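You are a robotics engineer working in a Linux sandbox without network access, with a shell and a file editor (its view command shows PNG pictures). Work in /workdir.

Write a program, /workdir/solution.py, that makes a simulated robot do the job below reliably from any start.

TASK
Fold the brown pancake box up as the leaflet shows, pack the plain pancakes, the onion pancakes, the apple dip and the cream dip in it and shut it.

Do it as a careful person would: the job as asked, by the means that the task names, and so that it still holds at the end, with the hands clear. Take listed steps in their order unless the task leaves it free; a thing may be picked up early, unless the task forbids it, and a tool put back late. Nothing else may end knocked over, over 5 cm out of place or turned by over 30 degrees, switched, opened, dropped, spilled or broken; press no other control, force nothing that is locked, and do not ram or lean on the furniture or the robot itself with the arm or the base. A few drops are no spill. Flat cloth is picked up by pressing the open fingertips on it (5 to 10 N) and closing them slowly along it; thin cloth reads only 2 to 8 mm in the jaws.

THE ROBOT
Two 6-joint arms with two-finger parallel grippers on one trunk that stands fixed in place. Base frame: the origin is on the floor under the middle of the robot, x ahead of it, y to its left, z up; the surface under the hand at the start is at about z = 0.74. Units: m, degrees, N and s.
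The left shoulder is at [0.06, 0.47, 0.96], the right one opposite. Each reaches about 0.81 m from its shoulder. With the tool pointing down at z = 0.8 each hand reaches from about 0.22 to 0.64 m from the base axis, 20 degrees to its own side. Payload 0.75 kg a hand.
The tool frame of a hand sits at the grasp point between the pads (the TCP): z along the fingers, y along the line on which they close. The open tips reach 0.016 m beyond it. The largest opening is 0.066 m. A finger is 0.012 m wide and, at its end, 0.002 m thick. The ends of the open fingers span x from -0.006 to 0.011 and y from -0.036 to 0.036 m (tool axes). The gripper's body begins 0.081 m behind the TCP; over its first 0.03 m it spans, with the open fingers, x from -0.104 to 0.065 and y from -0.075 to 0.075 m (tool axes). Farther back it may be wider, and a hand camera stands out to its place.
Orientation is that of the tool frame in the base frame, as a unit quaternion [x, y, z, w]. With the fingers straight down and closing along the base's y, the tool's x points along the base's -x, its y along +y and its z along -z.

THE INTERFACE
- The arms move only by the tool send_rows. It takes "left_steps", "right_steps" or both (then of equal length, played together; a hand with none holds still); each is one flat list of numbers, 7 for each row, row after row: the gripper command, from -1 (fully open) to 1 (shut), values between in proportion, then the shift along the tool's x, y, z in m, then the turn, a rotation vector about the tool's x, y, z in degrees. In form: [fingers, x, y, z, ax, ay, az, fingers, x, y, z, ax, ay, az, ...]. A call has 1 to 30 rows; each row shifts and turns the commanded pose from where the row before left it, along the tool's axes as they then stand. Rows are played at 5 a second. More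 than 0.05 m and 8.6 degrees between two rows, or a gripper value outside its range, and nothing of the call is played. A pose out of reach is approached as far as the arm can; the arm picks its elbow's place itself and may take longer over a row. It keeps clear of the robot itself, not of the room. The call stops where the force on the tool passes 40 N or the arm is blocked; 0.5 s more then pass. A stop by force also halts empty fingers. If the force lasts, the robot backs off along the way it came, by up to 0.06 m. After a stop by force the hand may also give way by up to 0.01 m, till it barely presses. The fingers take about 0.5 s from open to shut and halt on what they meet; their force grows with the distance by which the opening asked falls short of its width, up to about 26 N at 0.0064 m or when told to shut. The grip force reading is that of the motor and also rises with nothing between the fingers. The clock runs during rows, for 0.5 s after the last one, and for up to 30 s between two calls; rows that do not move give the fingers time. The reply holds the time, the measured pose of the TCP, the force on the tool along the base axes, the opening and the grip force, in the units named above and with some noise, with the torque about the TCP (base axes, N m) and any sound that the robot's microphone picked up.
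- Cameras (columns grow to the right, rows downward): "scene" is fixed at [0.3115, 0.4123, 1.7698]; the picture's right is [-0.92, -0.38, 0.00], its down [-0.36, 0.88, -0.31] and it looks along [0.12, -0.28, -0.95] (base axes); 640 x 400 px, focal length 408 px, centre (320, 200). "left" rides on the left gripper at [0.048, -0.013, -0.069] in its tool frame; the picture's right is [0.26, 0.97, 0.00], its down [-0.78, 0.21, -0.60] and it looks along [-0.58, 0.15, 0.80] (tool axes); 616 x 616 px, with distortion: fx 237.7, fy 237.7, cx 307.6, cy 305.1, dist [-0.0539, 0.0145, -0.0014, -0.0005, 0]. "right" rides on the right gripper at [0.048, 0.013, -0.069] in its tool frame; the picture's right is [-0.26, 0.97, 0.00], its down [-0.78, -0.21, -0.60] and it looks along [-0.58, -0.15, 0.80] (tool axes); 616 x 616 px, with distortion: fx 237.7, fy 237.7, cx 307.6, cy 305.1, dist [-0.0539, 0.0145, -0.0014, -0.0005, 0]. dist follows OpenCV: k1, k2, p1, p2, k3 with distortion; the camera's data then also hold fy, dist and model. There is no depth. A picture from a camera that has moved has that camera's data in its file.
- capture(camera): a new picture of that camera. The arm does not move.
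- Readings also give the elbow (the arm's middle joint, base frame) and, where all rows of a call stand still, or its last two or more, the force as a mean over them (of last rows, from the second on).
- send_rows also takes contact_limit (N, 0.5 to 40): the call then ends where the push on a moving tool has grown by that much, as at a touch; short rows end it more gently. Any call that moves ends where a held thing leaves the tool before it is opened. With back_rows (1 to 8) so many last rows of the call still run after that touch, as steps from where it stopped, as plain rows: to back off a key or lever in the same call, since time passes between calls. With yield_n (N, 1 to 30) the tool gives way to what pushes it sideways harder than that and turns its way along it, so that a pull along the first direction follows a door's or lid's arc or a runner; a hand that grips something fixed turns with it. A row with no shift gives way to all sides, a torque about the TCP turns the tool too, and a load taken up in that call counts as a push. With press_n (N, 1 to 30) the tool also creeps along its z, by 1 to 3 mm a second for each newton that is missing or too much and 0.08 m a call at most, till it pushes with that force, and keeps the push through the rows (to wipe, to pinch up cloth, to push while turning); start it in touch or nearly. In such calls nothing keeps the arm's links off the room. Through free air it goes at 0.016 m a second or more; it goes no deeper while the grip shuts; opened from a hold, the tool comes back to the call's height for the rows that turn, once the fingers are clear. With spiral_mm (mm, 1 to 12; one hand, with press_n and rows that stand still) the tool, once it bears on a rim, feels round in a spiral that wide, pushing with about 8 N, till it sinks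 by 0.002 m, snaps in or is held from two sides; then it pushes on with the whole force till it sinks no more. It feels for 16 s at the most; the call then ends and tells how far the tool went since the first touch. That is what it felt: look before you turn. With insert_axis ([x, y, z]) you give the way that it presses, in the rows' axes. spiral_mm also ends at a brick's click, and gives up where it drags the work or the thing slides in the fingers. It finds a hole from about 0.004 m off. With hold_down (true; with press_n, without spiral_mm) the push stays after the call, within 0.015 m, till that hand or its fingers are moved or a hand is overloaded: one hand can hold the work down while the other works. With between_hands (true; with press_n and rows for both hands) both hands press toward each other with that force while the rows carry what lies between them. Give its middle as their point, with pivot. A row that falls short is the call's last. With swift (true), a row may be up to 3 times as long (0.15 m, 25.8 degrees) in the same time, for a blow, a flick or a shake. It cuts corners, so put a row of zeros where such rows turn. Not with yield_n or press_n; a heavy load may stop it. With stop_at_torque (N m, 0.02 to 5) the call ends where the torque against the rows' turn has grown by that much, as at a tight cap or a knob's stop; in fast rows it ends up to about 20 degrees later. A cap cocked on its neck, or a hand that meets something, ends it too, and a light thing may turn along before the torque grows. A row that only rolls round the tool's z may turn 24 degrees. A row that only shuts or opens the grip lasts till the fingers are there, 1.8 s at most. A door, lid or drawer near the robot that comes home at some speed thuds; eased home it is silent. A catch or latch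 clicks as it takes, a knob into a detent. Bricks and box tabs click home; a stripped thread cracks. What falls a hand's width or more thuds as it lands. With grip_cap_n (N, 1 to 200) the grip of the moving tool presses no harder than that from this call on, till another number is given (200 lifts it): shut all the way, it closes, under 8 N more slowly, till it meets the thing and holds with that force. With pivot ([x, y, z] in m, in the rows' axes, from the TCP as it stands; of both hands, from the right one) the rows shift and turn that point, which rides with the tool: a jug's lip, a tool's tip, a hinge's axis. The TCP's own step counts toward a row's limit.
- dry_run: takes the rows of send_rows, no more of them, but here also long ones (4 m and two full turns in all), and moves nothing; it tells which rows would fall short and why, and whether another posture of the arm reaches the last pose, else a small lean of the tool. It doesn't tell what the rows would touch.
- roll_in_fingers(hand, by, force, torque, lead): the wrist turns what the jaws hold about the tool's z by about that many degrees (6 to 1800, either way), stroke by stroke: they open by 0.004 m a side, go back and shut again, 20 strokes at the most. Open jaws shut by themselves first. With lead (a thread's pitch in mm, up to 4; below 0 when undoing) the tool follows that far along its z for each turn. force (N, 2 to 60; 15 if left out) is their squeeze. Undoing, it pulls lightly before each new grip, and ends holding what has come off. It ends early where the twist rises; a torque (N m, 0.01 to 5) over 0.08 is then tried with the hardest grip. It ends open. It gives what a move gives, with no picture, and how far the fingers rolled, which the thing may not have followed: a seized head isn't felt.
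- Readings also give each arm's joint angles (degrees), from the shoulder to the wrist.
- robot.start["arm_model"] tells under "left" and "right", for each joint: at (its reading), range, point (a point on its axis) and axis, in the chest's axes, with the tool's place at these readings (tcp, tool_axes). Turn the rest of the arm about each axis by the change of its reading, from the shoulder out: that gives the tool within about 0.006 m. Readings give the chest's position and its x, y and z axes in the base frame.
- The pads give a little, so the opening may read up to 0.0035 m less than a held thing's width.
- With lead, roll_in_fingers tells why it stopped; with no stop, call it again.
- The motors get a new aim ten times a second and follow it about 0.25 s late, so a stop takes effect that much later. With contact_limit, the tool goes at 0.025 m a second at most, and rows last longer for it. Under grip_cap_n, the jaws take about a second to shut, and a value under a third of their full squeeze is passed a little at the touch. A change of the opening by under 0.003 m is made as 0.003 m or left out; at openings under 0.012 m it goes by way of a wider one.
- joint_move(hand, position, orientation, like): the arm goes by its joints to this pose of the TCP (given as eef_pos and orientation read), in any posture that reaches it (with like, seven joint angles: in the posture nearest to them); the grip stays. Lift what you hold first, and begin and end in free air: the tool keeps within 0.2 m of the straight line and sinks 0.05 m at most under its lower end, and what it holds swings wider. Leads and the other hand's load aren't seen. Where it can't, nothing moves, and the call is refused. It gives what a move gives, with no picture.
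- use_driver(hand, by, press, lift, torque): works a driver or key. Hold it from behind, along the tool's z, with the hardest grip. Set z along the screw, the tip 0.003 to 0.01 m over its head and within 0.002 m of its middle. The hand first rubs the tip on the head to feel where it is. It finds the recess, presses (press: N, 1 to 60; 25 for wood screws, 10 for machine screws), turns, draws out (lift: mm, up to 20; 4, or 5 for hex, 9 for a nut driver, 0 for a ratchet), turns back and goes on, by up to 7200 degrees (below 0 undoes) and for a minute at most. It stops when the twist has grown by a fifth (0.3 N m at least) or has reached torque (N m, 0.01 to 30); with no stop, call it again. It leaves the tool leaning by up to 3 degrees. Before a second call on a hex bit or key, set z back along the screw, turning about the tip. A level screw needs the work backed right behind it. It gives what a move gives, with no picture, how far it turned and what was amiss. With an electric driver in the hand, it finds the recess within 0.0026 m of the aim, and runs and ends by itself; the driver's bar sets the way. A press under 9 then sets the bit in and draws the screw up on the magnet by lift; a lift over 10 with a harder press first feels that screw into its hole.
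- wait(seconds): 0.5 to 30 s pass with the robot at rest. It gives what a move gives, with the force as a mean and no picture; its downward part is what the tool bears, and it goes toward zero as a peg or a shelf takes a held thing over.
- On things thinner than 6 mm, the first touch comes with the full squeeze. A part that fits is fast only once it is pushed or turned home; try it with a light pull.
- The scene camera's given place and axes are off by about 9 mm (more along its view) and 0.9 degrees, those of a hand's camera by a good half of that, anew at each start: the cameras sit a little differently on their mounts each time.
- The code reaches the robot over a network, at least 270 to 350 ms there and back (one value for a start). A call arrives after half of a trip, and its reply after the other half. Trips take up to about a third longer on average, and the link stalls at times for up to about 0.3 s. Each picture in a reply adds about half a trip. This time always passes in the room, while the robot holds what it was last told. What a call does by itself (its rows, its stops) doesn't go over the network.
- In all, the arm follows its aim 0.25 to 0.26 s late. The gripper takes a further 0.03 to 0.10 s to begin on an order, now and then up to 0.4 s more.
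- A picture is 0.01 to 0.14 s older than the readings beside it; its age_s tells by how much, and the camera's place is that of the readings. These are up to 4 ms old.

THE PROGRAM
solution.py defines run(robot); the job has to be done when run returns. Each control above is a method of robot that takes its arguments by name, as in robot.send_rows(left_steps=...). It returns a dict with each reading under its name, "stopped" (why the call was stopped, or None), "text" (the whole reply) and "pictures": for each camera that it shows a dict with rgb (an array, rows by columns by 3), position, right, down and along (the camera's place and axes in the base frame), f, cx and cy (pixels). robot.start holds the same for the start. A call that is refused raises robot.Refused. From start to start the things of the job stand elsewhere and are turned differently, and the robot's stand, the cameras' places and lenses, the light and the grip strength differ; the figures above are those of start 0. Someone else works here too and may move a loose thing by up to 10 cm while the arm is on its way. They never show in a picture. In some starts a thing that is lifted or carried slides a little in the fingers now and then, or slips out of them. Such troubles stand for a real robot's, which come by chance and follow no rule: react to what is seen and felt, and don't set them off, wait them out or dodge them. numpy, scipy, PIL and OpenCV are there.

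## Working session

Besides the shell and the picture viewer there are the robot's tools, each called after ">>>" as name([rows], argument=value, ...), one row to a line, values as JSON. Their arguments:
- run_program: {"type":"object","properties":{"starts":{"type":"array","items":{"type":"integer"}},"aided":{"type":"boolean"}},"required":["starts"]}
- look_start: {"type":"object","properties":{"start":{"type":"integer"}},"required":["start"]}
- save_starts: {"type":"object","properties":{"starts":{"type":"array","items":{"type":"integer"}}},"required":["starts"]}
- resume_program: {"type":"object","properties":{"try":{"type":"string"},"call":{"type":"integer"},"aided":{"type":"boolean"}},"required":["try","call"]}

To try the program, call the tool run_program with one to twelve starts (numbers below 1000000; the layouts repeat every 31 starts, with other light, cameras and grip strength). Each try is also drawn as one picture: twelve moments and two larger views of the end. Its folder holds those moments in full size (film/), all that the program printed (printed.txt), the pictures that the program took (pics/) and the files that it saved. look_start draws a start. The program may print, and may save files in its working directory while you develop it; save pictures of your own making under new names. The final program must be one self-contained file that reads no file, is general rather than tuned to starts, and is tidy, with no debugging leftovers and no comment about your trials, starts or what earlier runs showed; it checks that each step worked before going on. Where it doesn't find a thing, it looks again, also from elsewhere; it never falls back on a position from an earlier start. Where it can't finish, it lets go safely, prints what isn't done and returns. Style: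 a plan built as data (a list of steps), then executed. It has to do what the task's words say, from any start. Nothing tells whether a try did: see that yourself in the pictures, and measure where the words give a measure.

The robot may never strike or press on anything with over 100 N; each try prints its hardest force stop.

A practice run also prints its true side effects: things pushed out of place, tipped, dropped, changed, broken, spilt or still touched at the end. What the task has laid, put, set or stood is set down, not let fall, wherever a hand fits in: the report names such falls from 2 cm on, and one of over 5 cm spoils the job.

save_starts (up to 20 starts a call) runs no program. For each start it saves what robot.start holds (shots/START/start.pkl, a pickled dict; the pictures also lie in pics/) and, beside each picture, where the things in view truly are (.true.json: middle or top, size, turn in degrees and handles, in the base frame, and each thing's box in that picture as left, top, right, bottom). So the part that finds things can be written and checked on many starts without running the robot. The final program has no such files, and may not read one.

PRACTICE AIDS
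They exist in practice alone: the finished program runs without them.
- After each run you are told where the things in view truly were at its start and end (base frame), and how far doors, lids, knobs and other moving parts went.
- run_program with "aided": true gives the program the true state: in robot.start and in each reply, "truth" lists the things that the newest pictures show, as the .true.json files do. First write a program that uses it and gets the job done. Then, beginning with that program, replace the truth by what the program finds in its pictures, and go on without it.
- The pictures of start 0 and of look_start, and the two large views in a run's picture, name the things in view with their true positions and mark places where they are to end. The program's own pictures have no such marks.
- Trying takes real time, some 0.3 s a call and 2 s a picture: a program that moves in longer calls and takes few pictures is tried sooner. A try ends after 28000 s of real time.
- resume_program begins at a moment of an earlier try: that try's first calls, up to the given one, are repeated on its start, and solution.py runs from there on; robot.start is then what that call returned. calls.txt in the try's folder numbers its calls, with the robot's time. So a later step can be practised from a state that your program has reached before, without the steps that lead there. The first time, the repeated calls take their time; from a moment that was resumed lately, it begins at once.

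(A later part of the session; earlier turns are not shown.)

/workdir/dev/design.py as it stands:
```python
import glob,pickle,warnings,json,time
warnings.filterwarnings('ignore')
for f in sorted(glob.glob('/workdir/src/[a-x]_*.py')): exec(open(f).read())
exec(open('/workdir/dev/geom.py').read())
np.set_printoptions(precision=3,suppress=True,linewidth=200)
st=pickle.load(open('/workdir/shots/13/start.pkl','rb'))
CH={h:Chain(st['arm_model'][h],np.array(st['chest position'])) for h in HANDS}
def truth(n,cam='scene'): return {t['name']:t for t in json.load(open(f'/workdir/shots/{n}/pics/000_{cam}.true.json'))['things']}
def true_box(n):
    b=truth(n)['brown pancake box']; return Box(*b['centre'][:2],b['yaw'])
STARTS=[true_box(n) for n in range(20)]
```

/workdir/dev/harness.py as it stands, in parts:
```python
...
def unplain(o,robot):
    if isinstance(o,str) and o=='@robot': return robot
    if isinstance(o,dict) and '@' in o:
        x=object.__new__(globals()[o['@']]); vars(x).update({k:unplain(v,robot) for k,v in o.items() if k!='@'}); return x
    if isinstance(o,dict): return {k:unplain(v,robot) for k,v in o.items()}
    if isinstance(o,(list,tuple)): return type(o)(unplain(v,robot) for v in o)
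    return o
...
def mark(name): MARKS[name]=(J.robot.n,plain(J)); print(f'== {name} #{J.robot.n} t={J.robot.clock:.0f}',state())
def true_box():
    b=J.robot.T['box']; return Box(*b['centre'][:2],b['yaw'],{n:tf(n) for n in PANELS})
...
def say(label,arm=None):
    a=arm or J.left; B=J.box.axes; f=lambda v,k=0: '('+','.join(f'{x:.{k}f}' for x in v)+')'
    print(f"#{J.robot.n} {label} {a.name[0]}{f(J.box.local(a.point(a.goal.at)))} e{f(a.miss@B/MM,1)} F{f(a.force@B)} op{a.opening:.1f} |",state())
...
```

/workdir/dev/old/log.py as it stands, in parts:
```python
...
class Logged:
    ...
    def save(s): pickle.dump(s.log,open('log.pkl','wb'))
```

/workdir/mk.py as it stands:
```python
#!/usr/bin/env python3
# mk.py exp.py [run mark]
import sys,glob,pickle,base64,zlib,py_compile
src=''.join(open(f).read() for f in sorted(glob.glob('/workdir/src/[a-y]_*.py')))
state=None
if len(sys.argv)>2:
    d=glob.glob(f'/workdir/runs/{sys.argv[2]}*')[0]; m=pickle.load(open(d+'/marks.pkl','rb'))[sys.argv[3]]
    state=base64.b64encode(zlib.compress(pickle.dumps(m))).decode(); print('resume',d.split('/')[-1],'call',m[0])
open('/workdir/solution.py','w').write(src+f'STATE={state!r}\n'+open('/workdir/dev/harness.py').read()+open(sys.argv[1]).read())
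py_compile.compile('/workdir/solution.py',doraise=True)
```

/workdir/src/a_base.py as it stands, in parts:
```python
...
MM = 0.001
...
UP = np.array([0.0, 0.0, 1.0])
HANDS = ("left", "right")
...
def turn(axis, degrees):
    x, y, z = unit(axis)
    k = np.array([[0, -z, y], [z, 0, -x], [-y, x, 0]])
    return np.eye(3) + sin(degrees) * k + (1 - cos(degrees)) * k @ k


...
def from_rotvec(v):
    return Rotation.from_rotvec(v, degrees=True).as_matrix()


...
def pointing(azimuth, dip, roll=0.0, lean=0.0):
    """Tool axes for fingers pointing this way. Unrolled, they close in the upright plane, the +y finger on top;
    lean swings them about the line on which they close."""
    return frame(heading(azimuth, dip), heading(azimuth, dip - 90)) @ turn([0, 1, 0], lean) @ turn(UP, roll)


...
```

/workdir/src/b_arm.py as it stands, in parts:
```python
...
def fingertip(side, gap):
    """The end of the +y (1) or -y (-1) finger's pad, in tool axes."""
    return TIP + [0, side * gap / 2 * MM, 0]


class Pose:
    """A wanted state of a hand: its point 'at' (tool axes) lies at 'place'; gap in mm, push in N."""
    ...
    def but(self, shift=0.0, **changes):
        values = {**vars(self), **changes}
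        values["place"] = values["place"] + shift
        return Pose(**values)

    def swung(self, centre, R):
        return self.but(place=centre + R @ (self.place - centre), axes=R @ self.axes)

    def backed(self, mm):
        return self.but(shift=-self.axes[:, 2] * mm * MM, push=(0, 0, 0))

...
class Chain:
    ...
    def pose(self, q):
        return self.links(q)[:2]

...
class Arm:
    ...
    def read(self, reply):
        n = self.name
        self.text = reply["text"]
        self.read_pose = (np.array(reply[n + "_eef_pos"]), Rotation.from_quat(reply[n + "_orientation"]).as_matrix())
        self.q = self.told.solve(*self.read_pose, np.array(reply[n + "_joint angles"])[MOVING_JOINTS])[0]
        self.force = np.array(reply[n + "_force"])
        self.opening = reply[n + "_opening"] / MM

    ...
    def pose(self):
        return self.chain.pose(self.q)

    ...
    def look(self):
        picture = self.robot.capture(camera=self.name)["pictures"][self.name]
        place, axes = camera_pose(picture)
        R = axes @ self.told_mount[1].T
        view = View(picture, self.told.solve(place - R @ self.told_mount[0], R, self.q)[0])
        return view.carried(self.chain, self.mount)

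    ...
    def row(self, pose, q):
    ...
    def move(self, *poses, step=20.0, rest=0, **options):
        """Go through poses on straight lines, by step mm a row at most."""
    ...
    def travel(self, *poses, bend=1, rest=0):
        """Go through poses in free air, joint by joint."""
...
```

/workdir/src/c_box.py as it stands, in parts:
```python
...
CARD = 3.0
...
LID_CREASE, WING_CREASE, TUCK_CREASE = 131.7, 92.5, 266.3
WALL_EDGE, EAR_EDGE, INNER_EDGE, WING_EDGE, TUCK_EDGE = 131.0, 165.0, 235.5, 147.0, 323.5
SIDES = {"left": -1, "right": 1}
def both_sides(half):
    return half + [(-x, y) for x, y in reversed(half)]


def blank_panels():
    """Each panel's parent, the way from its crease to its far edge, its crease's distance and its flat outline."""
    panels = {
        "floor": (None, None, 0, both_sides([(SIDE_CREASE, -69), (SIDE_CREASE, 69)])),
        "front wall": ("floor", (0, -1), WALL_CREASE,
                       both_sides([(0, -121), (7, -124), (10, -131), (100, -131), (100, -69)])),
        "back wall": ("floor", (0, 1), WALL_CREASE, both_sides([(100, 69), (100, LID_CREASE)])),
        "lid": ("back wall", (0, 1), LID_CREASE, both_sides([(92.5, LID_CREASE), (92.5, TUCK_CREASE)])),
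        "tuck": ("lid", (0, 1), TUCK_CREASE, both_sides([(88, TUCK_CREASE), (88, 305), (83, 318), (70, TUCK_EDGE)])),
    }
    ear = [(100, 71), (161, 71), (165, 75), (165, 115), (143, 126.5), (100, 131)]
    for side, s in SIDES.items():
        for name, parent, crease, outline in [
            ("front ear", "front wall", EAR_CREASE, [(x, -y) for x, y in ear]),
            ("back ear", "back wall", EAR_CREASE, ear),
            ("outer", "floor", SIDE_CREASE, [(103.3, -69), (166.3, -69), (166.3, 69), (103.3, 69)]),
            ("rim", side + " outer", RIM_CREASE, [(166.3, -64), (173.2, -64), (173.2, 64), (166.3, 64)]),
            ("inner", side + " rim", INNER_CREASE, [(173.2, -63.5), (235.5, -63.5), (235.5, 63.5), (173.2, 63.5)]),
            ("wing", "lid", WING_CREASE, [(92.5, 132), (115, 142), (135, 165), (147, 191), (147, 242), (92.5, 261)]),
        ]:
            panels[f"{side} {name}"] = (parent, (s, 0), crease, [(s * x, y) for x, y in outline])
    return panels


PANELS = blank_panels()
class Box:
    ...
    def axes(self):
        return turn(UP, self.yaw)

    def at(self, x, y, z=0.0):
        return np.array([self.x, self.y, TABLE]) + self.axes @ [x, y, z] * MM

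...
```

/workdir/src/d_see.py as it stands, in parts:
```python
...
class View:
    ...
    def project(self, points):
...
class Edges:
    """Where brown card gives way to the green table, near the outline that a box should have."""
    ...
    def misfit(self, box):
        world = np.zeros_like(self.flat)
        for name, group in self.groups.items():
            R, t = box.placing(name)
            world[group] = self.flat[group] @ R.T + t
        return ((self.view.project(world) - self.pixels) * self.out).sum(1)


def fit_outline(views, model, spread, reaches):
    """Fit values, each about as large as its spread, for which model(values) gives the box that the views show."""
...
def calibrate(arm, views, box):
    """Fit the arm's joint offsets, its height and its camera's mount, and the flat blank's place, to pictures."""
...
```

>>> run_program(starts=[13,9], aided=true)

```text
start 13: the program ran to its end; ended at 84 s after 33 calls; force stops 0; side effects: none; picture: runs/020_start13/film.png
truly, at the start (base frame, m): brown pancake box middle [0.341, 0.166, 0.741], turned -86.0 degrees; plain pancakes middle [0.478, -0.209, 0.757], turned 86.0 degrees; brown pancake box inside top [0.345, 0.166, 0.743], turned -86.0 degrees; onion pancakes middle [0.578, -0.133, 0.757], turned 86.0 degrees; apple dip middle [0.483, -0.127, 0.757], turned 86.0 degrees; cream dip middle [0.573, -0.215, 0.757], turned 86.0 degrees; brown pancake box right front ear middle [0.251, 0.028, 0.741], turned to -0.0 degrees (shut 90.0, open 0.0); brown pancake box front wall middle [0.241, 0.159, 0.741], turned to 0.0 degrees (shut 90.0, open 0.0); brown pancake box right outer wall middle [0.35, 0.031, 0.741], turned to 0.0 degrees (shut 90.0, open 0.0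); brown pancake box right wall top middle [0.352, -0.004, 0.741], turned to 0.0 degrees (shut 90.0, open 0.0); small red tray middle [0.528, -0.171, 0.746], turned 86.0 degrees; brown pancake box right inner wall middle [0.355, -0.038, 0.741], turned to 0.0 degrees (shut 90.0, open 0.0); brown pancake box right back ear middle [0.449, 0.042, 0.741], turned to 0.0 degrees (shut 90.0, open 0.0); brown pancake box back wall middle [0.441, 0.172, 0.741], turned to -0.0 degrees (shut 90.0, open 0.0); brown pancake box left front ear middle [0.233, 0.29, 0.741], turned to -0.0 degrees (shut 90.0, open 0.0); brown pancake box left outer wall middle [0.332, 0.3, 0.741], turned to 0.0 degrees (shut 90.0, open 0.0)
truly, at the end (base frame, m): brown pancake box middle [0.341, 0.166, 0.741], turned -86.0 degrees; plain pancakes middle [0.478, -0.209, 0.757], turned 86.0 degrees; brown pancake box inside top [0.345, 0.166, 0.743], turned -86.0 degrees; onion pancakes middle [0.578, -0.133, 0.757], turned 86.0 degrees; apple dip middle [0.483, -0.127, 0.757], turned 86.0 degrees; cream dip middle [0.573, -0.215, 0.757], turned 86.0 degrees; brown pancake box left inner wall middle [0.327, 0.369, 0.741], turned to 0.0 degrees (shut 90.0, open 0.0); brown pancake box left wall top middle [0.329, 0.335, 0.741], turned to 0.0 degrees (shut 90.0, open 0.0); small red tray middle [0.528, -0.171, 0.746], turned 86.0 degrees; brown pancake box right inner wall middle [0.355, -0.038, 0.741], turned to 0.0 degrees (shut 90.0, open 0.0); brown pancake box left outer wall middle [0.332, 0.3, 0.741], turned to 0.0 degrees (shut 90.0, open 0.0); brown pancake box right wall top middle [0.352, -0.004, 0.741], turned to 0.0 degrees (shut 90.0, open 0.0); brown pancake box left front ear middle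 [0.233, 0.29, 0.741], turned to -0.0 degrees (shut 90.0, open 0.0); brown pancake box left back ear middle [0.431, 0.303, 0.741], turned to 0.0 degrees (shut 90.0, open 0.0); brown pancake box right outer wall middle [0.35, 0.031, 0.741], turned to 0.0 degrees (shut 90.0, open 0.0); brown pancake box right front ear middle [0.251, 0.028, 0.741], turned to -0.0 degrees (shut 90.0, open 0.0)
truly, parts that move: brown pancake box right front ear turns from 90 (shut) to 0 (open) degrees: -0 at the start, -0 to -0 on the way, -0 at the end; brown pancake box front wall turns from 90 (shut) to 0 (open) degrees: 0 at the start, 0 to 0 on the way, 0 at the end; brown pancake box right outer wall turns from 90 (shut) to 0 (open) degrees: 0 at the start, 0 to 0 on the way, 0 at the end; brown pancake box right wall top turns from 90 (shut) to 0 (open) degrees: 0 at the start, 0 to 0 on the way, 0 at the end; brown pancake box right inner wall turns from 90 (shut) to 0 (open) degrees: 0 at the start, 0 to 0 on the way, 0 at the end; brown pancake box right back ear turns from 90 (shut) to 0 (open) degrees: 0 at the start, 0 to 0 on the way, 0 at the end; brown pancake box back wall turns from 90 (shut) to 0 (open) degrees: -0 at the start, -0 to -0 on the way, -0 at the end; brown pancake box left front ear turns from 90 (shut) to 0 (open) degrees: -0 at the start, -0 to -0 on the way, -0 at the end
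left share 0.5375201288244766 x [ 0.25 -0.09  0.29 -2.95  2.4   3.87 -1.51  4.04 -0.47  1.83 -0.21  0.3  -0.12 -6.17 36.14  2.34] 
 doubt [0.67 0.09 0.09 0.02 0.05 0.5  0.66 0.25 0.5  0.46 0.04 0.04 0.49 3.52 3.23 0.67] 1619 box 0.33582794836833757 0.17013808339992592 -85.66276524096331
right share 0.5928816734311583 x [ 0.03  0.11 -0.48  0.83  1.08  2.14 -0.95 -4.09 -3.8   3.18 -0.16 -0.57  0.1   1.39  7.15 -1.84] 
 doubt [0.64 0.21 0.21 0.03 0.05 0.49 1.34 0.33 0.47 0.48 0.04 0.04 0.49 7.1  3.13 0.64] 1307 box 0.3353888137008225 0.16914557865688493 -85.83746595105657
twist 0.17470071009326205 shift [2.39 0.16 0.  ]
== found #33 t=83 d(5,5,-0) 
== end #33 t=83 d(5,5,-0)

start 9: the program ran to its end; ended at 82 s after 33 calls; force stops 0; side effects: none; picture: runs/020_start9/film.png
truly, at the start (base frame, m): brown pancake box middle [0.449, 0.344, 0.741], turned -56.0 degrees; plain pancakes middle [0.49, 0.004, 0.757], turned -4.0 degrees; brown pancake box inside top [0.453, 0.347, 0.743], turned -56.0 degrees; onion pancakes middle [0.565, -0.098, 0.757], turned -4.0 degrees; apple dip middle [0.572, -0.002, 0.757], turned -4.0 degrees; cream dip middle [0.483, -0.092, 0.757], turned -4.0 degrees; brown pancake box front wall middle [0.366, 0.289, 0.741], turned to 0.0 degrees (shut 90.0, open 0.0); brown pancake box right front ear middle [0.439, 0.18, 0.741], turned to -0.0 degrees (shut 90.0, open 0.0); small red tray middle [0.528, -0.047, 0.746], turned -4.0 degrees; brown pancake box right outer wall middle [0.524, 0.232, 0.741], turned to 0.0 degrees (shut 90.0, open 0.0); brown pancake box right wall top middle [0.543, 0.203, 0.741], turned to 0.0 degrees (shut 90.0, open 0.0); brown pancake box left front ear middle [0.294, 0.399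, 0.741], turned to -0.0 degrees (shut 90.0, open 0.0); brown pancake box right inner wall middle [0.562, 0.174, 0.741], turned to 0.0 degrees (shut 90.0, open 0.0); brown pancake box left outer wall middle [0.375, 0.457, 0.741], turned to 0.0 degrees (shut 90.0, open 0.0); brown pancake box back wall middle [0.533, 0.4, 0.741], turned to -0.0 degrees (shut 90.0, open 0.0); brown pancake box right back ear middle [0.604, 0.29, 0.741], turned to 0.0 degrees (shut 90.0, open 0.0)
truly, at the end (base frame, m): brown pancake box middle [0.449, 0.344, 0.741], turned -56.0 degrees; plain pancakes middle [0.49, 0.004, 0.757], turned -4.0 degrees; brown pancake box inside top [0.453, 0.347, 0.743], turned -56.0 degrees; onion pancakes middle [0.565, -0.098, 0.757], turned -4.0 degrees; apple dip middle [0.572, -0.002, 0.757], turned -4.0 degrees; cream dip middle [0.483, -0.092, 0.757], turned -4.0 degrees; brown pancake box left inner wall middle [0.336, 0.515, 0.741], turned to 0.0 degrees (shut 90.0, open 0.0); brown pancake box left wall top middle [0.355, 0.486, 0.741], turned to 0.0 degrees (shut 90.0, open 0.0); brown pancake box left outer wall middle [0.375, 0.457, 0.741], turned to 0.0 degrees (shut 90.0, open 0.0); brown pancake box left front ear middle [0.294, 0.399, 0.741], turned to -0.0 degrees (shut 90.0, open 0.0); brown pancake box left back ear middle [0.46, 0.509, 0.741], turned to 0.0 degrees (shut 90.0, open 0.0); brown pancake box left lid wing middle [0.553, 0.552, 0.741], turned to 0.0 degrees (shut 90.0, open 0.0); brown pancake box front wall middle [0.366, 0.289, 0.741], turned to 0.0 degrees (shut 90.0, open 0.0); brown pancake box back wall middle [0.533, 0.4, 0.741], turned to -0.0 degrees (shut 90.0, open 0.0); small red tray middle [0.528,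 -0.047, 0.746], turned -4.0 degrees; brown pancake box lid middle [0.615, 0.455, 0.741], turned to 0.0 degrees (shut 90.0, open 0.0)
truly, parts that move: brown pancake box front wall turns from 90 (shut) to 0 (open) degrees: 0 at the start, 0 to 0 on the way, 0 at the end; brown pancake box right front ear turns from 90 (shut) to 0 (open) degrees: -0 at the start, -0 to -0 on the way, -0 at the end; brown pancake box right outer wall turns from 90 (shut) to 0 (open) degrees: 0 at the start, 0 to 0 on the way, 0 at the end; brown pancake box right wall top turns from 90 (shut) to 0 (open) degrees: 0 at the start, 0 to 0 on the way, 0 at the end; brown pancake box left front ear turns from 90 (shut) to 0 (open) degrees: -0 at the start, -0 to -0 on the way, -0 at the end; brown pancake box right inner wall turns from 90 (shut) to 0 (open) degrees: 0 at the start, 0 to 0 on the way, 0 at the end; brown pancake box left outer wall turns from 90 (shut) to 0 (open) degrees: 0 at the start, 0 to 0 on the way, 0 at the end; brown pancake box back wall turns from 90 (shut) to 0 (open) degrees: -0 at the start, -0 to -0 on the way, -0 at the end
left share 0.5689229926007126 x [ 0.01  0.04 -0.39  0.85  0.5   1.9  -0.88  2.88  0.5   4.4   0.07 -0.18 -0.07 -8.14 -7.62  3.  ] 
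 doubt [0.67 0.11 0.1  0.02 0.05 0.5  0.71 0.26 0.49 0.47 0.05 0.04 0.49 1.54 4.56 0.68] 1482 box 0.44986470579339344 0.3423833789897374 -56.99718582475661
right share 0.48807542983915697 x [  0.74   0.32  -0.39  -3.16   0.27   0.53  -0.17  -3.55  -1.29  -0.63  -0.06   0.31   0.02  25.94 -53.57   5.28] 
 doubt [0.61 0.26 0.28 0.03 0.06 0.49 1.66 0.3  0.5  0.6  0.03 0.04 0.49 8.59 4.23 0.61] 1374 box 0.4519398126311224 0.34042751297245577 -56.71783775285235
twist -0.27934807190426625 shift [-6.02  3.88  0.  ]
== found #33 t=82 d(-2,0,1) 
== end #33 t=82 d(-2,0,1)
```

```bash
cd /workdir && cat > dev/load.py <<'E'
exec(open('/workdir/dev/design.py').read())
STATE=None; exec(open('/workdir/dev/harness.py').read()); np.set_printoptions(precision=3)
def rundir(r): return glob.glob(f'/workdir/runs/{r}*')[0]
def load(r,m='end'):
    d=rundir(r); return unplain(pickle.load(open(d+'/marks.pkl','rb'))[m][1],None),pickle.load(open(d+'/log.pkl','rb'))
def views(job,log,h):
    out=[]; a=getattr(job,h)
    for i,(n,kw,r) in enumerate(log):
        if h+'_eef_pos' in r: a.read(r); last=r
        if n=='capture' and kw['camera']==h:
            class R_:
                def capture(camera): return r
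            a.robot=R_; v=a.look(); v.raw=r['pictures'][h]['rgb']; v.opening=a.opening; v.truth=last.get('truth'); v.call=i; out.append(v)
    return out
E
cat > /tmp/t2.py <<'E'
exec(open('/workdir/dev/load.py').read())
tiles=[]
for r in ('020_start13','020_start9'):
    j,L=load(r)
    for h in HANDS:
        V=views(j,L,h); a=getattr(j,h)
        print(r,h,[ (len(e.names),round(float(np.sqrt(np.mean(np.minimum(e.misfit(j.box)**2,4)))),2)) for e in (Edges(v,j.box,4) for v in V)])
        v=V[-2]; p,R=a.chain.pose(v.q); row=[]
        for s in (-1,1):
            c=v.project(p+R@fingertip(s,66)); o=np.round(c).astype(int)-30
            im=cv2.resize(v.raw[o[1]:o[1]+60,o[0]:o[0]+60,::-1],None,fx=4,fy=4,interpolation=cv2.INTER_CUBIC)
            for x in (-5,5):
                u=(v.project(p+R@(fingertip(s,66)+[x*MM,0,0]))-o+0.5)*4; cv2.circle(im,tuple(u.astype(int)),2,(0,0,255),-1)
            row.append(im)
        tiles.append(np.hstack(row))
cv2.imwrite('/tmp/m.png',np.vstack([np.hstack(tiles[:2]),np.hstack(tiles[2:])]))
E
python3 /tmp/t2.py
```

```text
020_start13 left [(275, 0.9), (223, 0.97), (252, 1.06), (260, 0.86), (249, 0.99), (204, 0.85), (232, 1.15), (231, 1.04)]
020_start13 right [(255, 0.82), (251, 0.81), (310, 0.87), (265, 0.97), (195, 0.74), (241, 1.02)]
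020_start9 left [(255, 0.79), (233, 1.05), (181, 1.11), (208, 0.96), (255, 0.96), (201, 0.8), (220, 1.21), (257, 1.15)]
020_start9 right [(251, 0.48), (211, 0.64), (270, 0.51), (247, 0.49), (277, 0.59), (163, 0.94)]
```

View /tmp/m.png

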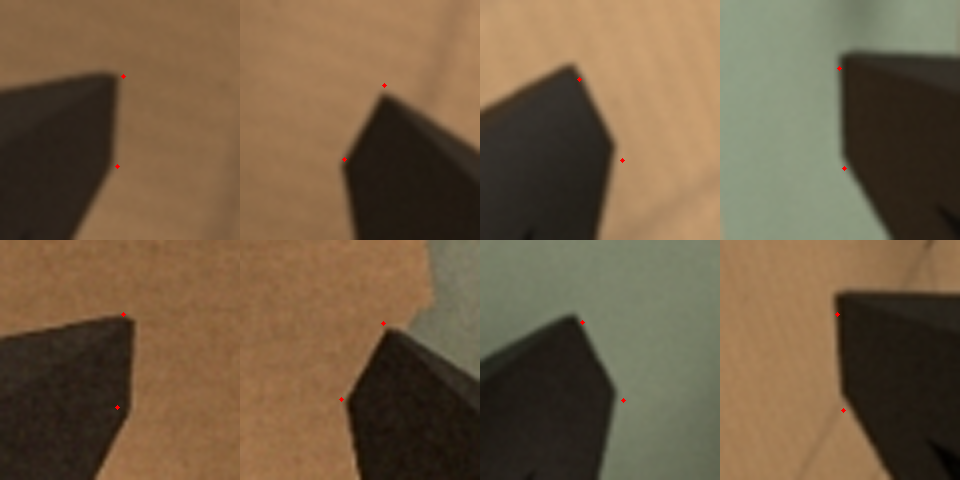

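```bash
cd /workdir && cat > /tmp/t3.py <<'E'
exec(open('/workdir/dev/load.py').read())
im=np.full((620,620,3),255,np.uint8)
for r in ('020_start13','020_start9'):
    j,L=load(r)
    for h in HANDS:
        V=views(j,L,h); a=getattr(j,h)
        for v in V:
            p0,R0=v.place,v.axes
            def model(x):
                v.place=p0+x[:3]*MM; v.axes=from_rotvec(x[3:])@R0; return j.box
            x,d,g=fit_outline([v],model,[5,5,5,1,1,1],(5,3)); model(x); e=Edges(v,j.box,4); m=e.misfit(j.box)
            print(r,h,v.q.round(0),x.round(2),'rms',np.sqrt(np.mean(np.minimum(m**2,4))).round(2),'med',np.median(m).round(2))
            for f,mm in zip(e.flat,m): 
                cv2.circle(im,(int(310+f[0]*1200+np.random.randn()*2),int(420-f[1]*1200+np.random.randn()*2)),1,(int(np.clip(128-mm*128,0,255)),int(np.clip(200-abs(mm)*200,0,255)),int(np.clip(128+mm*128,0,255))),-1)
cv2.imwrite('/tmp/m.png',im)
E
python3 /tmp/t3.py
```

```text
020_start13 left [ 50.   6. 102.  -0.  71.  49.] [ 1.39  1.2   0.46 -0.2   0.21  0.03] rms 0.87 med -0.1
020_start13 left [ 50.  33.  71.  -0.  76. 120.] [-2.54 -1.68 -0.97  0.31 -0.35 -0.08] rms 0.9 med 0.01
020_start13 left [ 57.  23. 101. -41.  61. -70.] [-0.61 -1.94  0.13  0.4  -0.01  0.08] rms 0.98 med 0.09
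020_start13 left [  28.   22.   85.   -0.   73. -122.] [-1.47  0.04  0.4   0.01 -0.18 -0.02] rms 0.85 med 0.13
020_start13 left [ 25.   7. 111.   0.  61. -55.] [-1.48  1.23 -0.19 -0.07 -0.29 -0.04] rms 0.9 med -0.11
020_start13 left [ 18.  11. 126.  58.  46. -25.] [-0.54 -1.66  1.37  0.35  0.12  0.09] rms 0.7 med -0.03
020_start13 left [ 28.  13. 118.  49.  37.  91.] [-1.05 -0.9   0.6   0.14 -0.17 -0.01] rms 1.04 med -0.13
020_start13 left [38. 28. 86.  3. 85.  7.] [-1.45  0.32 -0.66  0.02 -0.23 -0.09] rms 0.99 med 0.14
020_start13 right [ 56.  41.  47.  -0.  92. -34.] [-0.01 -0.46 -0.22  0.09  0.02  0.05] rms 0.81 med -0.03
020_start13 right [ 50.  42.  53.  -0.  84. -85.] [-0.3  -0.27  0.11  0.01  0.02 -0.06] rms 0.79 med -0.02
020_start13 right [ 70.  35.  61. -30.  63. -76.] [ 0.34 -2.37 -0.61  0.24 -0.02  0.17] rms 0.79 med -0.05
020_start13 right [60. 37. 65.  0. 79. 10.] [ 0.8   0.29 -1.3   0.11 -0.    0.02] rms 0.86 med 0.02
020_start13 right [45. 49. 63. 55. 49.  5.] [-2.46  1.41  0.98 -0.24 -0.08 -0.29] rms 0.62 med 0.01
020_start13 right [ 53.  38.  78.  57.  33. 102.] [-0.73 -1.19 -0.42  0.18 -0.07 -0.03] rms 1.0 med -0.01
020_start9 left [ 27.  -1. 111.  -0.  70.  27.] [ 0.49  0.14  0.48  0.    0.05 -0.05] rms 0.8 med -0.07
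020_start9 left [ 33.  24.  87.  -0.  70. 103.] [ 1.47 -1.78 -2.81  0.42  0.16  0.18] rms 0.8 med -0.02
020_start9 left [ 37.  13. 117. -47.  46. -80.] [-2.71 -1.45 -1.44  0.31 -0.45  0.02] rms 1.02 med 0.15
020_start9 left [   9.   24.   82.    0.   74. -141.] [-2.5   0.61  0.67 -0.05 -0.39 -0.02] rms 0.87 med -0.1
020_start9 left [  2.  11. 106.   0.  63. -78.] [-1.49  1.31 -1.12 -0.3  -0.19  0.1 ] rms 0.87 med -0.09
020_start9 left [ -6.  17. 116.  47.  62. -34.] [-0.8  -1.21 -1.63 -0.13 -0.21  0.2 ] rms 0.73 med 0.01
020_start9 left [  4.  15. 113.  45.  52.  75.] [ 1.48 -2.11 -0.13  0.34  0.22 -0.04] rms 1.2 med -0.0
020_start9 left [ 19.  25.  91.  -3.  83. -10.] [-2.92  0.7  -1.28 -0.   -0.44 -0.11] rms 1.07 med 0.12
020_start9 right [ 57.  41.  47.   0.  92. -33.] [ 1.54  0.51 -0.6   0.03  0.06  0.17] rms 0.45 med -0.01
020_start9 right [ 50.  43.  52.  -0.  85. -85.] [ 1.85 -0.17 -1.64  0.13  0.1   0.18] rms 0.59 med -0.01
020_start9 right [ 70.  36.  61. -29.  63. -76.] [-0.03 -0.2   0.    0.05  0.03 -0.08] rms 0.5 med -0.01
020_start9 right [60. 37. 64.  0. 80. 10.] [-0.28  0.03  0.3  -0.01  0.02  0.03] rms 0.46 med 0.03
020_start9 right [45. 49. 63. 55. 49.  5.] [-0.01 -0.17  0.4  -0.05 -0.03 -0.  ] rms 0.6 med -0.0
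020_start9 right [ 54.  39.  77.  56.  34. 104.] [ 2.32 -0.21  0.78 -0.09  0.43  0.12] rms 0.84 med -0.13
```

View /tmp/m.png

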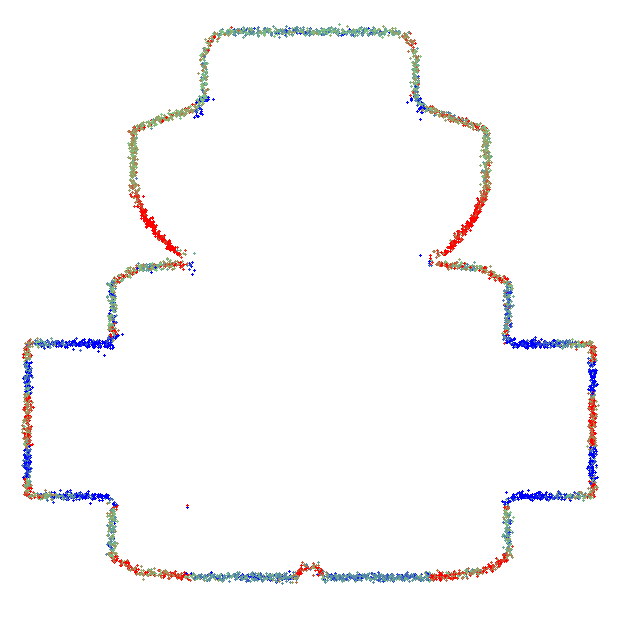

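```bash
cd /workdir && cat > /tmp/t4.py <<'E'
exec(open('/workdir/dev/load.py').read())
S=0.25; xs=np.arange(-4,245,S); ys=np.arange(-138,330,S); G=np.stack(np.meshgrid(xs,ys),-1)
acc=np.zeros(G.shape[:2]); w=acc.copy(); accl=acc.copy()
for r in ('020_start13','020_start9'):
    j,L=load(r)
    for v in views(j,L,'left'):
        p0,R0=v.place,v.axes
        def model(x):
            v.place=p0+x[:3]*MM; v.axes=from_rotvec(x[3:])@R0; return j.box
        model(fit_outline([v],model,[5,5,5,1,1,1],(5,3))[0])
        lo,hi=np.percentile(v.redness[v.light>60],[20,85])
        for s in (-1,1):
            P=np.dstack([G*[s,1],np.full(G.shape[:2],2.0)])*MM@j.box.axes.T+j.box.at(0,0); uv=v.project(P).astype(np.float32)
            red=cv2.remap(v.redness,uv[...,0],uv[...,1],1); li=cv2.remap(v.light,uv[...,0],uv[...,1],1)
            d=P-v.place; dist=np.linalg.norm(d,axis=2); ww=(cv2.erode((li>50).astype(np.uint8),np.ones((9,9))))*(-d[...,2]/dist)**8/dist**2
            acc+=ww*np.clip((red-lo)/(hi-lo),0,1); w+=ww; accl+=ww*li
A=acc/w; np.save('/tmp/A.npy',A)
c=max(cv2.findContours((A>0.5).astype(np.uint8),cv2.RETR_EXTERNAL,cv2.CHAIN_APPROX_NONE)[0],key=len)
print(np.round(cv2.approxPolyDP(c,1.6,True)[:,0]*S+[xs[0],ys[0]],1).tolist())
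im=np.dstack([np.clip((accl/w-70)*3,0,255)]*2+[A*255]).astype(np.uint8)
for n in PANELS: cv2.polylines(im,[np.round((np.array(PANELS[n][3])-[xs[0],ys[0]])/S).astype(np.int32)],True,(255,0,0),1)
cv2.imwrite('/tmp/m.png',cv2.resize(cv2.rotate(im,cv2.ROTATE_90_CLOCKWISE),None,fx=.7,fy=.7,interpolation=cv2.INTER_AREA))
E
python3 /tmp/t4.py
```

```text
[[13.0, -131.5], [10.8, -130.2], [9.0, -126.0], [5.5, -122.5], [1.0, -121.0], [-4.0, -121.8], [-4.0, 324.2], [65.0, 324.2], [72.8, 322.8], [77.0, 320.8], [82.0, 317.0], [86.2, 310.5], [88.2, 302.0], [88.5, 269.5], [89.5, 268.0], [93.2, 266.0], [94.5, 260.8], [98.0, 258.5], [142.8, 242.8], [145.8, 241.2], [146.8, 239.8], [147.0, 205.2], [146.8, 191.8], [146.0, 189.2], [138.8, 175.0], [128.8, 159.2], [121.2, 150.0], [111.2, 141.0], [99.0, 134.8], [98.2, 133.8], [102.0, 130.8], [104.2, 129.8], [140.5, 127.0], [164.0, 114.8], [165.2, 113.2], [165.8, 110.0], [165.5, 77.2], [162.8, 72.5], [162.8, 71.5], [167.2, 69.8], [169.0, 66.5], [170.2, 66.0], [232.8, 63.2], [234.5, 62.5], [235.2, 61.0], [235.5, 50.5], [237.2, 48.2], [238.0, 45.8], [237.8, 26.0], [235.2, 21.5], [235.0, -21.5], [237.5, -25.8], [237.5, -45.8], [234.5, -51.5], [234.5, -59.8], [233.2, -63.0], [170.0, -66.0], [167.8, -67.5], [166.5, -70.0], [163.0, -71.0], [162.8, -72.5], [165.2, -76.8], [165.0, -112.2], [163.5, -114.2], [140.5, -126.2], [104.8, -129.0], [99.0, -131.2]]
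```

View /tmp/m.png

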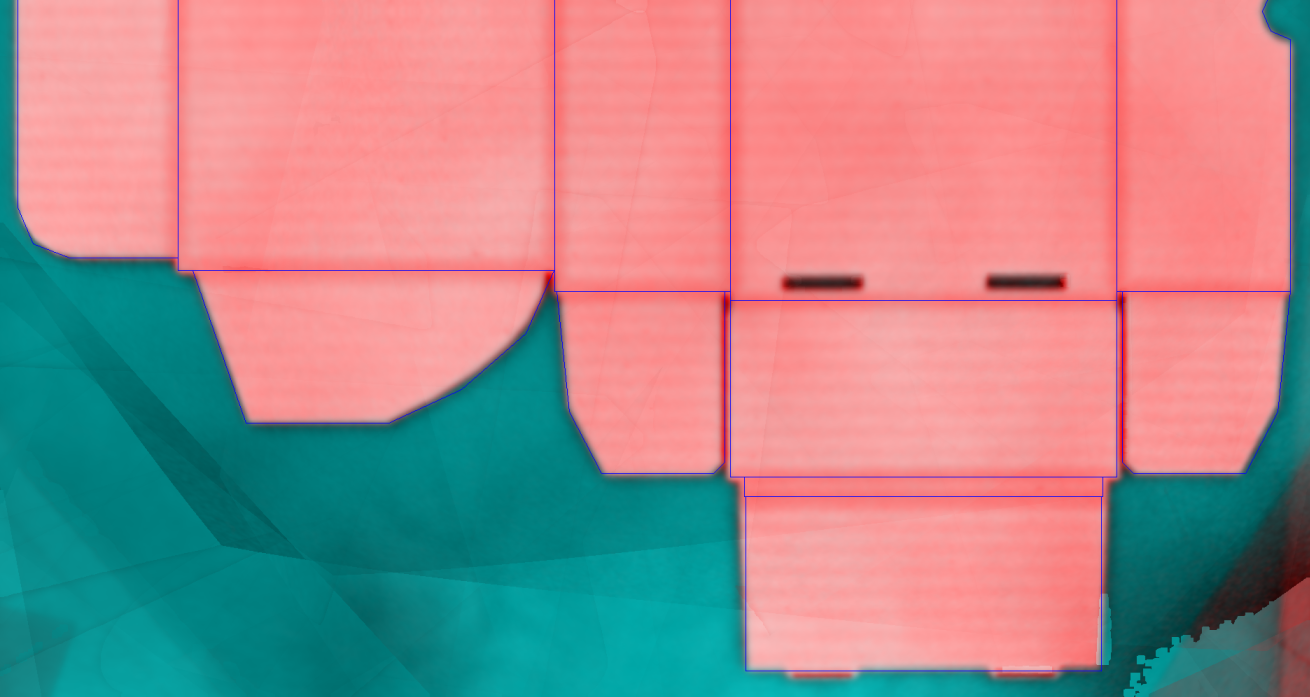

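```bash
cd /workdir && python3 - <<'E'
s=open('src/c_box.py').read()
s=s.replace('both_sides([(0, -121), (7, -124), (10, -131), (100, -131), (100, -69)])','both_sides([(2, -121), (8, -124.5), (11, -131), (100, -131), (100, -69)])')
s=s.replace('''        "tuck": ("lid", (0, 1), TUCK_CREASE, both_sides([(88, TUCK_CREASE), (88, 305), (83, 318), (70, TUCK_EDGE)])),''',
'''        "tuck": ("lid", (0, 1), TUCK_CREASE,
                 both_sides([(88.3, TUCK_CREASE), (88.3, 304), (83.5, 315.5), (75, 322), (65, TUCK_EDGE)])),''')
s=s.replace("ear = [(100, 71), (161, 71), (165, 75), (165, 115), (143, 126.5), (100, 131)]",
'''ear = [(100, 71), (162, 71), (165.2, 75), (165.2, 114), (140.5, 126.6), (100, 129.7)]
    inner = [(173.2, 66), (235, 63), (235, 50), (237.7, 47), (237.7, 25), (235, 22)]
    wing = [(92.5, 133), (99, 134.8), (111, 141), (122, 150.5), (134, 167), (146.8, 190), (146.8, 241.3), (92.5, 260.5)]''')
s=s.replace("[(166.3, -64), (173.2, -64), (173.2, 64), (166.3, 64)]","[(166.3, -66), (173.2, -66), (173.2, 66), (166.3, 66)]")
s=s.replace("[(173.2, -63.5), (235.5, -63.5), (235.5, 63.5), (173.2, 63.5)]","inner + [(x, -y) for x, y in reversed(inner)]")
s=s.replace("[(92.5, 132), (115, 142), (135, 165), (147, 191), (147, 242), (92.5, 261)]","wing")
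s=s.replace("131.0, 165.0, 235.5, 147.0, 323.5","131.0, 165.2, 235.0, 146.8, 324.0")
open('src/c_box.py','w').write(s)
E
cat > /tmp/t5.py <<'E'
exec(open('/workdir/dev/load.py').read())
for r in ('020_start13','020_start9'):
    j,L=load(r)
    for h in HANDS:
        V=views(j,L,h); a=getattr(j,h); t=time.time()
        b,x,d,g=calibrate(a,V,j.box); print(r,h,x.round(2),len(g),'%.1fs'%(time.time()-t),np.round([b.x,b.y,b.yaw],4))
        print('   ',[ (len(e.names),round(float(np.sqrt(np.mean(np.minimum(e.misfit(b)**2,4)))),2)) for e in (Edges(v,b,4) for v in V)])
E
python3 /tmp/t5.py
```

```text
020_start13 left [ 0.02 -0.03  0.25 -2.97  2.37  3.84 -0.99  4.41 -0.35  2.24 -0.21  0.26 -0.12  1.65  0.99  0.2 ] 1850 6.0s [  0.338   0.171 -85.466]
    [(267, 0.65), (226, 0.72), (247, 0.77), (257, 0.53), (239, 0.47), (202, 0.42), (218, 0.67), (226, 0.69)]
020_start13 right [ 0.01 -0.06 -0.33  0.82  1.07  2.18 -2.15 -4.29 -3.59  2.77 -0.14 -0.53  0.09 -0.24 -1.46 -0.25] 1435 5.0s [  0.336   0.169 -85.912]
    [(243, 0.38), (244, 0.42), (304, 0.47), (258, 0.77), (194, 0.46), (229, 0.5)]
020_start9 left [-0.    0.03 -0.36  0.84  0.47  1.83 -0.76  2.99  0.05  4.84 -0.04 -0.22 -0.06  0.3   0.18 -0.12] 1696 5.9s [  0.45    0.343 -57.113]
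    [(253, 0.51), (223, 0.76), (178, 0.74), (197, 0.49), (258, 0.58), (200, 0.66), (209, 0.77), (251, 0.72)]
020_start9 right [ 0.22  0.34 -0.45 -3.14  0.3   0.55 -0.42 -3.71 -1.37 -0.71 -0.07  0.32  0.02  9.41 -5.35 -0.28] 1371 4.2s [  0.459   0.337 -57.275]
    [(247, 0.38), (205, 0.42), (264, 0.31), (247, 0.36), (266, 0.36), (153, 0.45)]
```

```bash
cd /workdir
cat > ex/slide.py <<'E'
def drag(j,x,y,az,N,dx,dy,dyaw,gap=62):
    a=j.left; b=j.box; ax=b.pointing(az,90); p=Pose(b.at(x,y,CARD),ax,gap)
    a.travel(p.backed(60)); a.move(p.backed(4),step=10); a.move(p,step=2); say('touch'); a.move(p.but(push=-UP*N),rest=2); say('pressed')
    q=p.swung(p.place,turn(UP,dyaw)).but(shift=np.array([dx,dy,0]),push=-UP*N)
    c=p.place+turn(UP,dyaw)@(b.at(0,0)-p.place)+[dx,dy,0]
    a.move(q,step=8,rest=1); j.box=b.but(x=c[0],y=c[1],yaw=b.yaw+dyaw); say('dragged')
    a.move(q.backed(50)); v=a.look(); refit(j,[v]); say('refit')
def refit(j,V):
    b=j.box; m=lambda x:b.but(x=b.x+x[0]*MM,y=b.y+x[1]*MM,yaw=b.yaw+x[2])
    b=true_box().but(folds=dict.fromkeys(PANELS,0.0))
    x,d,g=fit_outline(V,m,[20,20,10],(40,25,12,5,3)); j.box=m(x); print('fit',x,d,len(g))
def main(j):
    drag(j,0,0,0,8,0,0.06,15)
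    drag(j,-132,100,40,8,0,0.04,15)
    drag(j,-132,100,40,5,0,0,-30)
    drag(j,-85,50,135,8,0,0,20)
E
./mk.py ex/slide.py 020_start13 found
```

```text
resume 020_start13 call 33
```

>>> resume_program(try="020_start13", call=33, aided=true)

```text
start 13: the program ran to its end; ended at 133 s after 28 calls; force stops 0; side effects: none; picture: runs/021_start13/film.png
truly, at the start (base frame, m): brown pancake box middle [0.341, 0.166, 0.741], turned -86.0 degrees; plain pancakes middle [0.478, -0.209, 0.757], turned 86.0 degrees; brown pancake box inside top [0.345, 0.166, 0.743], turned -86.0 degrees; onion pancakes middle [0.578, -0.133, 0.757], turned 86.0 degrees; apple dip middle [0.483, -0.127, 0.757], turned 86.0 degrees; cream dip middle [0.573, -0.215, 0.757], turned 86.0 degrees; brown pancake box right front ear middle [0.251, 0.028, 0.741], turned to -0.0 degrees (shut 90.0, open 0.0); brown pancake box front wall middle [0.241, 0.159, 0.741], turned to 0.0 degrees (shut 90.0, open 0.0); brown pancake box right outer wall middle [0.35, 0.031, 0.741], turned to 0.0 degrees (shut 90.0, open 0.0); brown pancake box right wall top middle [0.352, -0.004, 0.741], turned to 0.0 degrees (shut 90.0, open 0.0); small red tray middle [0.528, -0.171, 0.746], turned 86.0 degrees; brown pancake box right inner wall middle [0.355, -0.038, 0.741], turned to 0.0 degrees (shut 90.0, open 0.0); brown pancake box right back ear middle [0.449, 0.042, 0.741], turned to 0.0 degrees (shut 90.0, open 0.0); brown pancake box back wall middle [0.441, 0.172, 0.741], turned to -0.0 degrees (shut 90.0, open 0.0); brown pancake box left front ear middle [0.233, 0.29, 0.741], turned to -0.0 degrees (shut 90.0, open 0.0); brown pancake box left outer wall middle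 [0.332, 0.3, 0.741], turned to 0.0 degrees (shut 90.0, open 0.0)
truly, at the end (base frame, m): brown pancake box middle [0.361, 0.224, 0.742], turned -80.0 degrees; plain pancakes middle [0.478, -0.209, 0.757], turned 86.0 degrees; brown pancake box inside top [0.365, 0.224, 0.743], turned -80.0 degrees; onion pancakes middle [0.578, -0.133, 0.757], turned 86.0 degrees; apple dip middle [0.483, -0.127, 0.757], turned 86.0 degrees; cream dip middle [0.573, -0.215, 0.757], turned 86.0 degrees; brown pancake box left back ear middle [0.435, 0.37, 0.742], turned to 0.0 degrees (shut 90.0, open 0.0); brown pancake box left outer wall middle [0.337, 0.357, 0.742], turned to 0.0 degrees (shut 90.0, open 0.0); brown pancake box back wall middle [0.46, 0.242, 0.742], turned to -0.0 degrees (shut 90.0, open 0.0); brown pancake box left wall top middle [0.331, 0.391, 0.742], turned to 0.0 degrees (shut 90.0, open 0.0); brown pancake box left inner wall middle [0.325, 0.425, 0.742], turned to 0.0 degrees (shut 90.0, open 0.0); brown pancake box left lid wing middle [0.539, 0.373, 0.742], turned to 0.0 degrees (shut 90.0, open 0.0); brown pancake box left front ear middle [0.24, 0.335, 0.742], turned to 0.0 degrees (shut 90.0, open 0.0); brown pancake box lid middle [0.557, 0.259, 0.742], turned to -0.0 degrees (shut 90.0, open 0.0); brown pancake box front wall middle [0.262, 0.206, 0.742], turned to 0.0 degrees (shut 90.0, open 0.0); brown pancake box right back ear middle [0.482, 0.112, 0.742], turned to 0.0 degrees (shut 90.0, open 0.0)
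truly, parts that move: brown pancake box right front ear turns from 90 (shut) to 0 (open) degrees: -0 at the start, -0 to -0 on the way, 0 at the end; brown pancake box front wall turns from 90 (shut) to 0 (open) degrees: 0 at the start, 0 to 0 on the way, 0 at the end; brown pancake box right outer wall turns from 90 (shut) to 0 (open) degrees: 0 at the start, 0 to 0 on the way, 0 at the end; brown pancake box right wall top turns from 90 (shut) to 0 (open) degrees: 0 at the start, 0 to 0 on the way, 0 at the end; brown pancake box right inner wall turns from 90 (shut) to 0 (open) degrees: 0 at the start, 0 to 0 on the way, 0 at the end; brown pancake box right back ear turns from 90 (shut) to 0 (open) degrees: 0 at the start, 0 to 0 on the way, 0 at the end; brown pancake box back wall turns from 90 (shut) to 0 (open) degrees: -0 at the start, -0 to -0 on the way, -0 at the end; brown pancake box left front ear turns from 90 (shut) to 0 (open) degrees: -0 at the start, -0 to -0 on the way, 0 at the end
#36 touch l(1,-2,4) e(1.0,-1.7,0.6) F(-0,-1,5) op62.0 | d(5,5,-0) 
#37 pressed l(1,-2,2) e(0.7,-2.1,-1.0) F(-2,-0,12) op61.9 | d(5,5,-0) 
#38 dragged l(1,-4,2) e(0.8,-3.8,-0.9) F(9,3,-0) op62.4 | d(24,1,-17) 
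fit [-5.87  3.63  0.65] [0.32 0.29 0.1 ] 83
#40 refit l(-20,-4,53) e(-1.7,-1.1,-0.1) F(1,1,-7) op62.0 | d(4,6,-1) 
#43 touch l(-133,99,3) e(-1.2,-0.6,-0.4) F(0,2,4) op62.0 | d(4,6,-1) 
#44 pressed l(-134,99,1) e(-1.7,-1.4,-1.9) F(-2,-6,12) op61.7 | d(4,6,-1) 
#45 dragged l(-129,97,1) e(3.2,-2.5,-1.5) F(3,3,-3) op62.2 | d(-7,-16,-11) 
fit [-5.44  4.37  0.08] [0.23 0.14 0.06] 184
#47 refit l(-138,96,51) e(0.8,0.0,-2.4) F(0,1,-8) op62.0 | d(5,5,-0) 
#50 touch l(-131,99,2) e(1.3,-1.0,-0.7) F(-1,-0,4) op62.0 | d(5,5,-0) 
#51 pressed l(-131,99,1) e(1.3,-1.1,-1.9) F(1,2,7) op62.0 | d(5,5,-0) 
#52 dragged l(-133,101,2) e(-1.2,1.0,-1.5) F(-3,5,0) op62.2 | d(42,82,31) 
fit [-5.83  4.54  0.34] [0.2  0.21 0.06] 153
#54 refit l(-135,110,51) e(-0.3,-1.5,-2.3) F(1,-0,-8) op62.0 | d(5,5,-0) 
#57 touch l(-85,48,3) e(0.3,-1.7,-0.4) F(-0,1,4) op62.0 | d(5,5,-0) 
#58 pressed l(-85,48,2) e(-0.1,-2.0,-1.5) F(-0,-1,14) op61.9 | d(5,5,-0) 
#59 dragged l(-87,45,1) e(-2.0,-4.6,-1.9) F(-3,-2,19) op61.7 | d(-8,-18,-18) 
fit [-6.4   4.34  0.53] [0.47 0.37 0.13] 104
#61 refit l(-87,47,52) e(1.4,0.2,-0.7) F(2,2,-7) op62.0 | d(5,6,-1) 
== end #61 t=133 d(5,6,-1)
```

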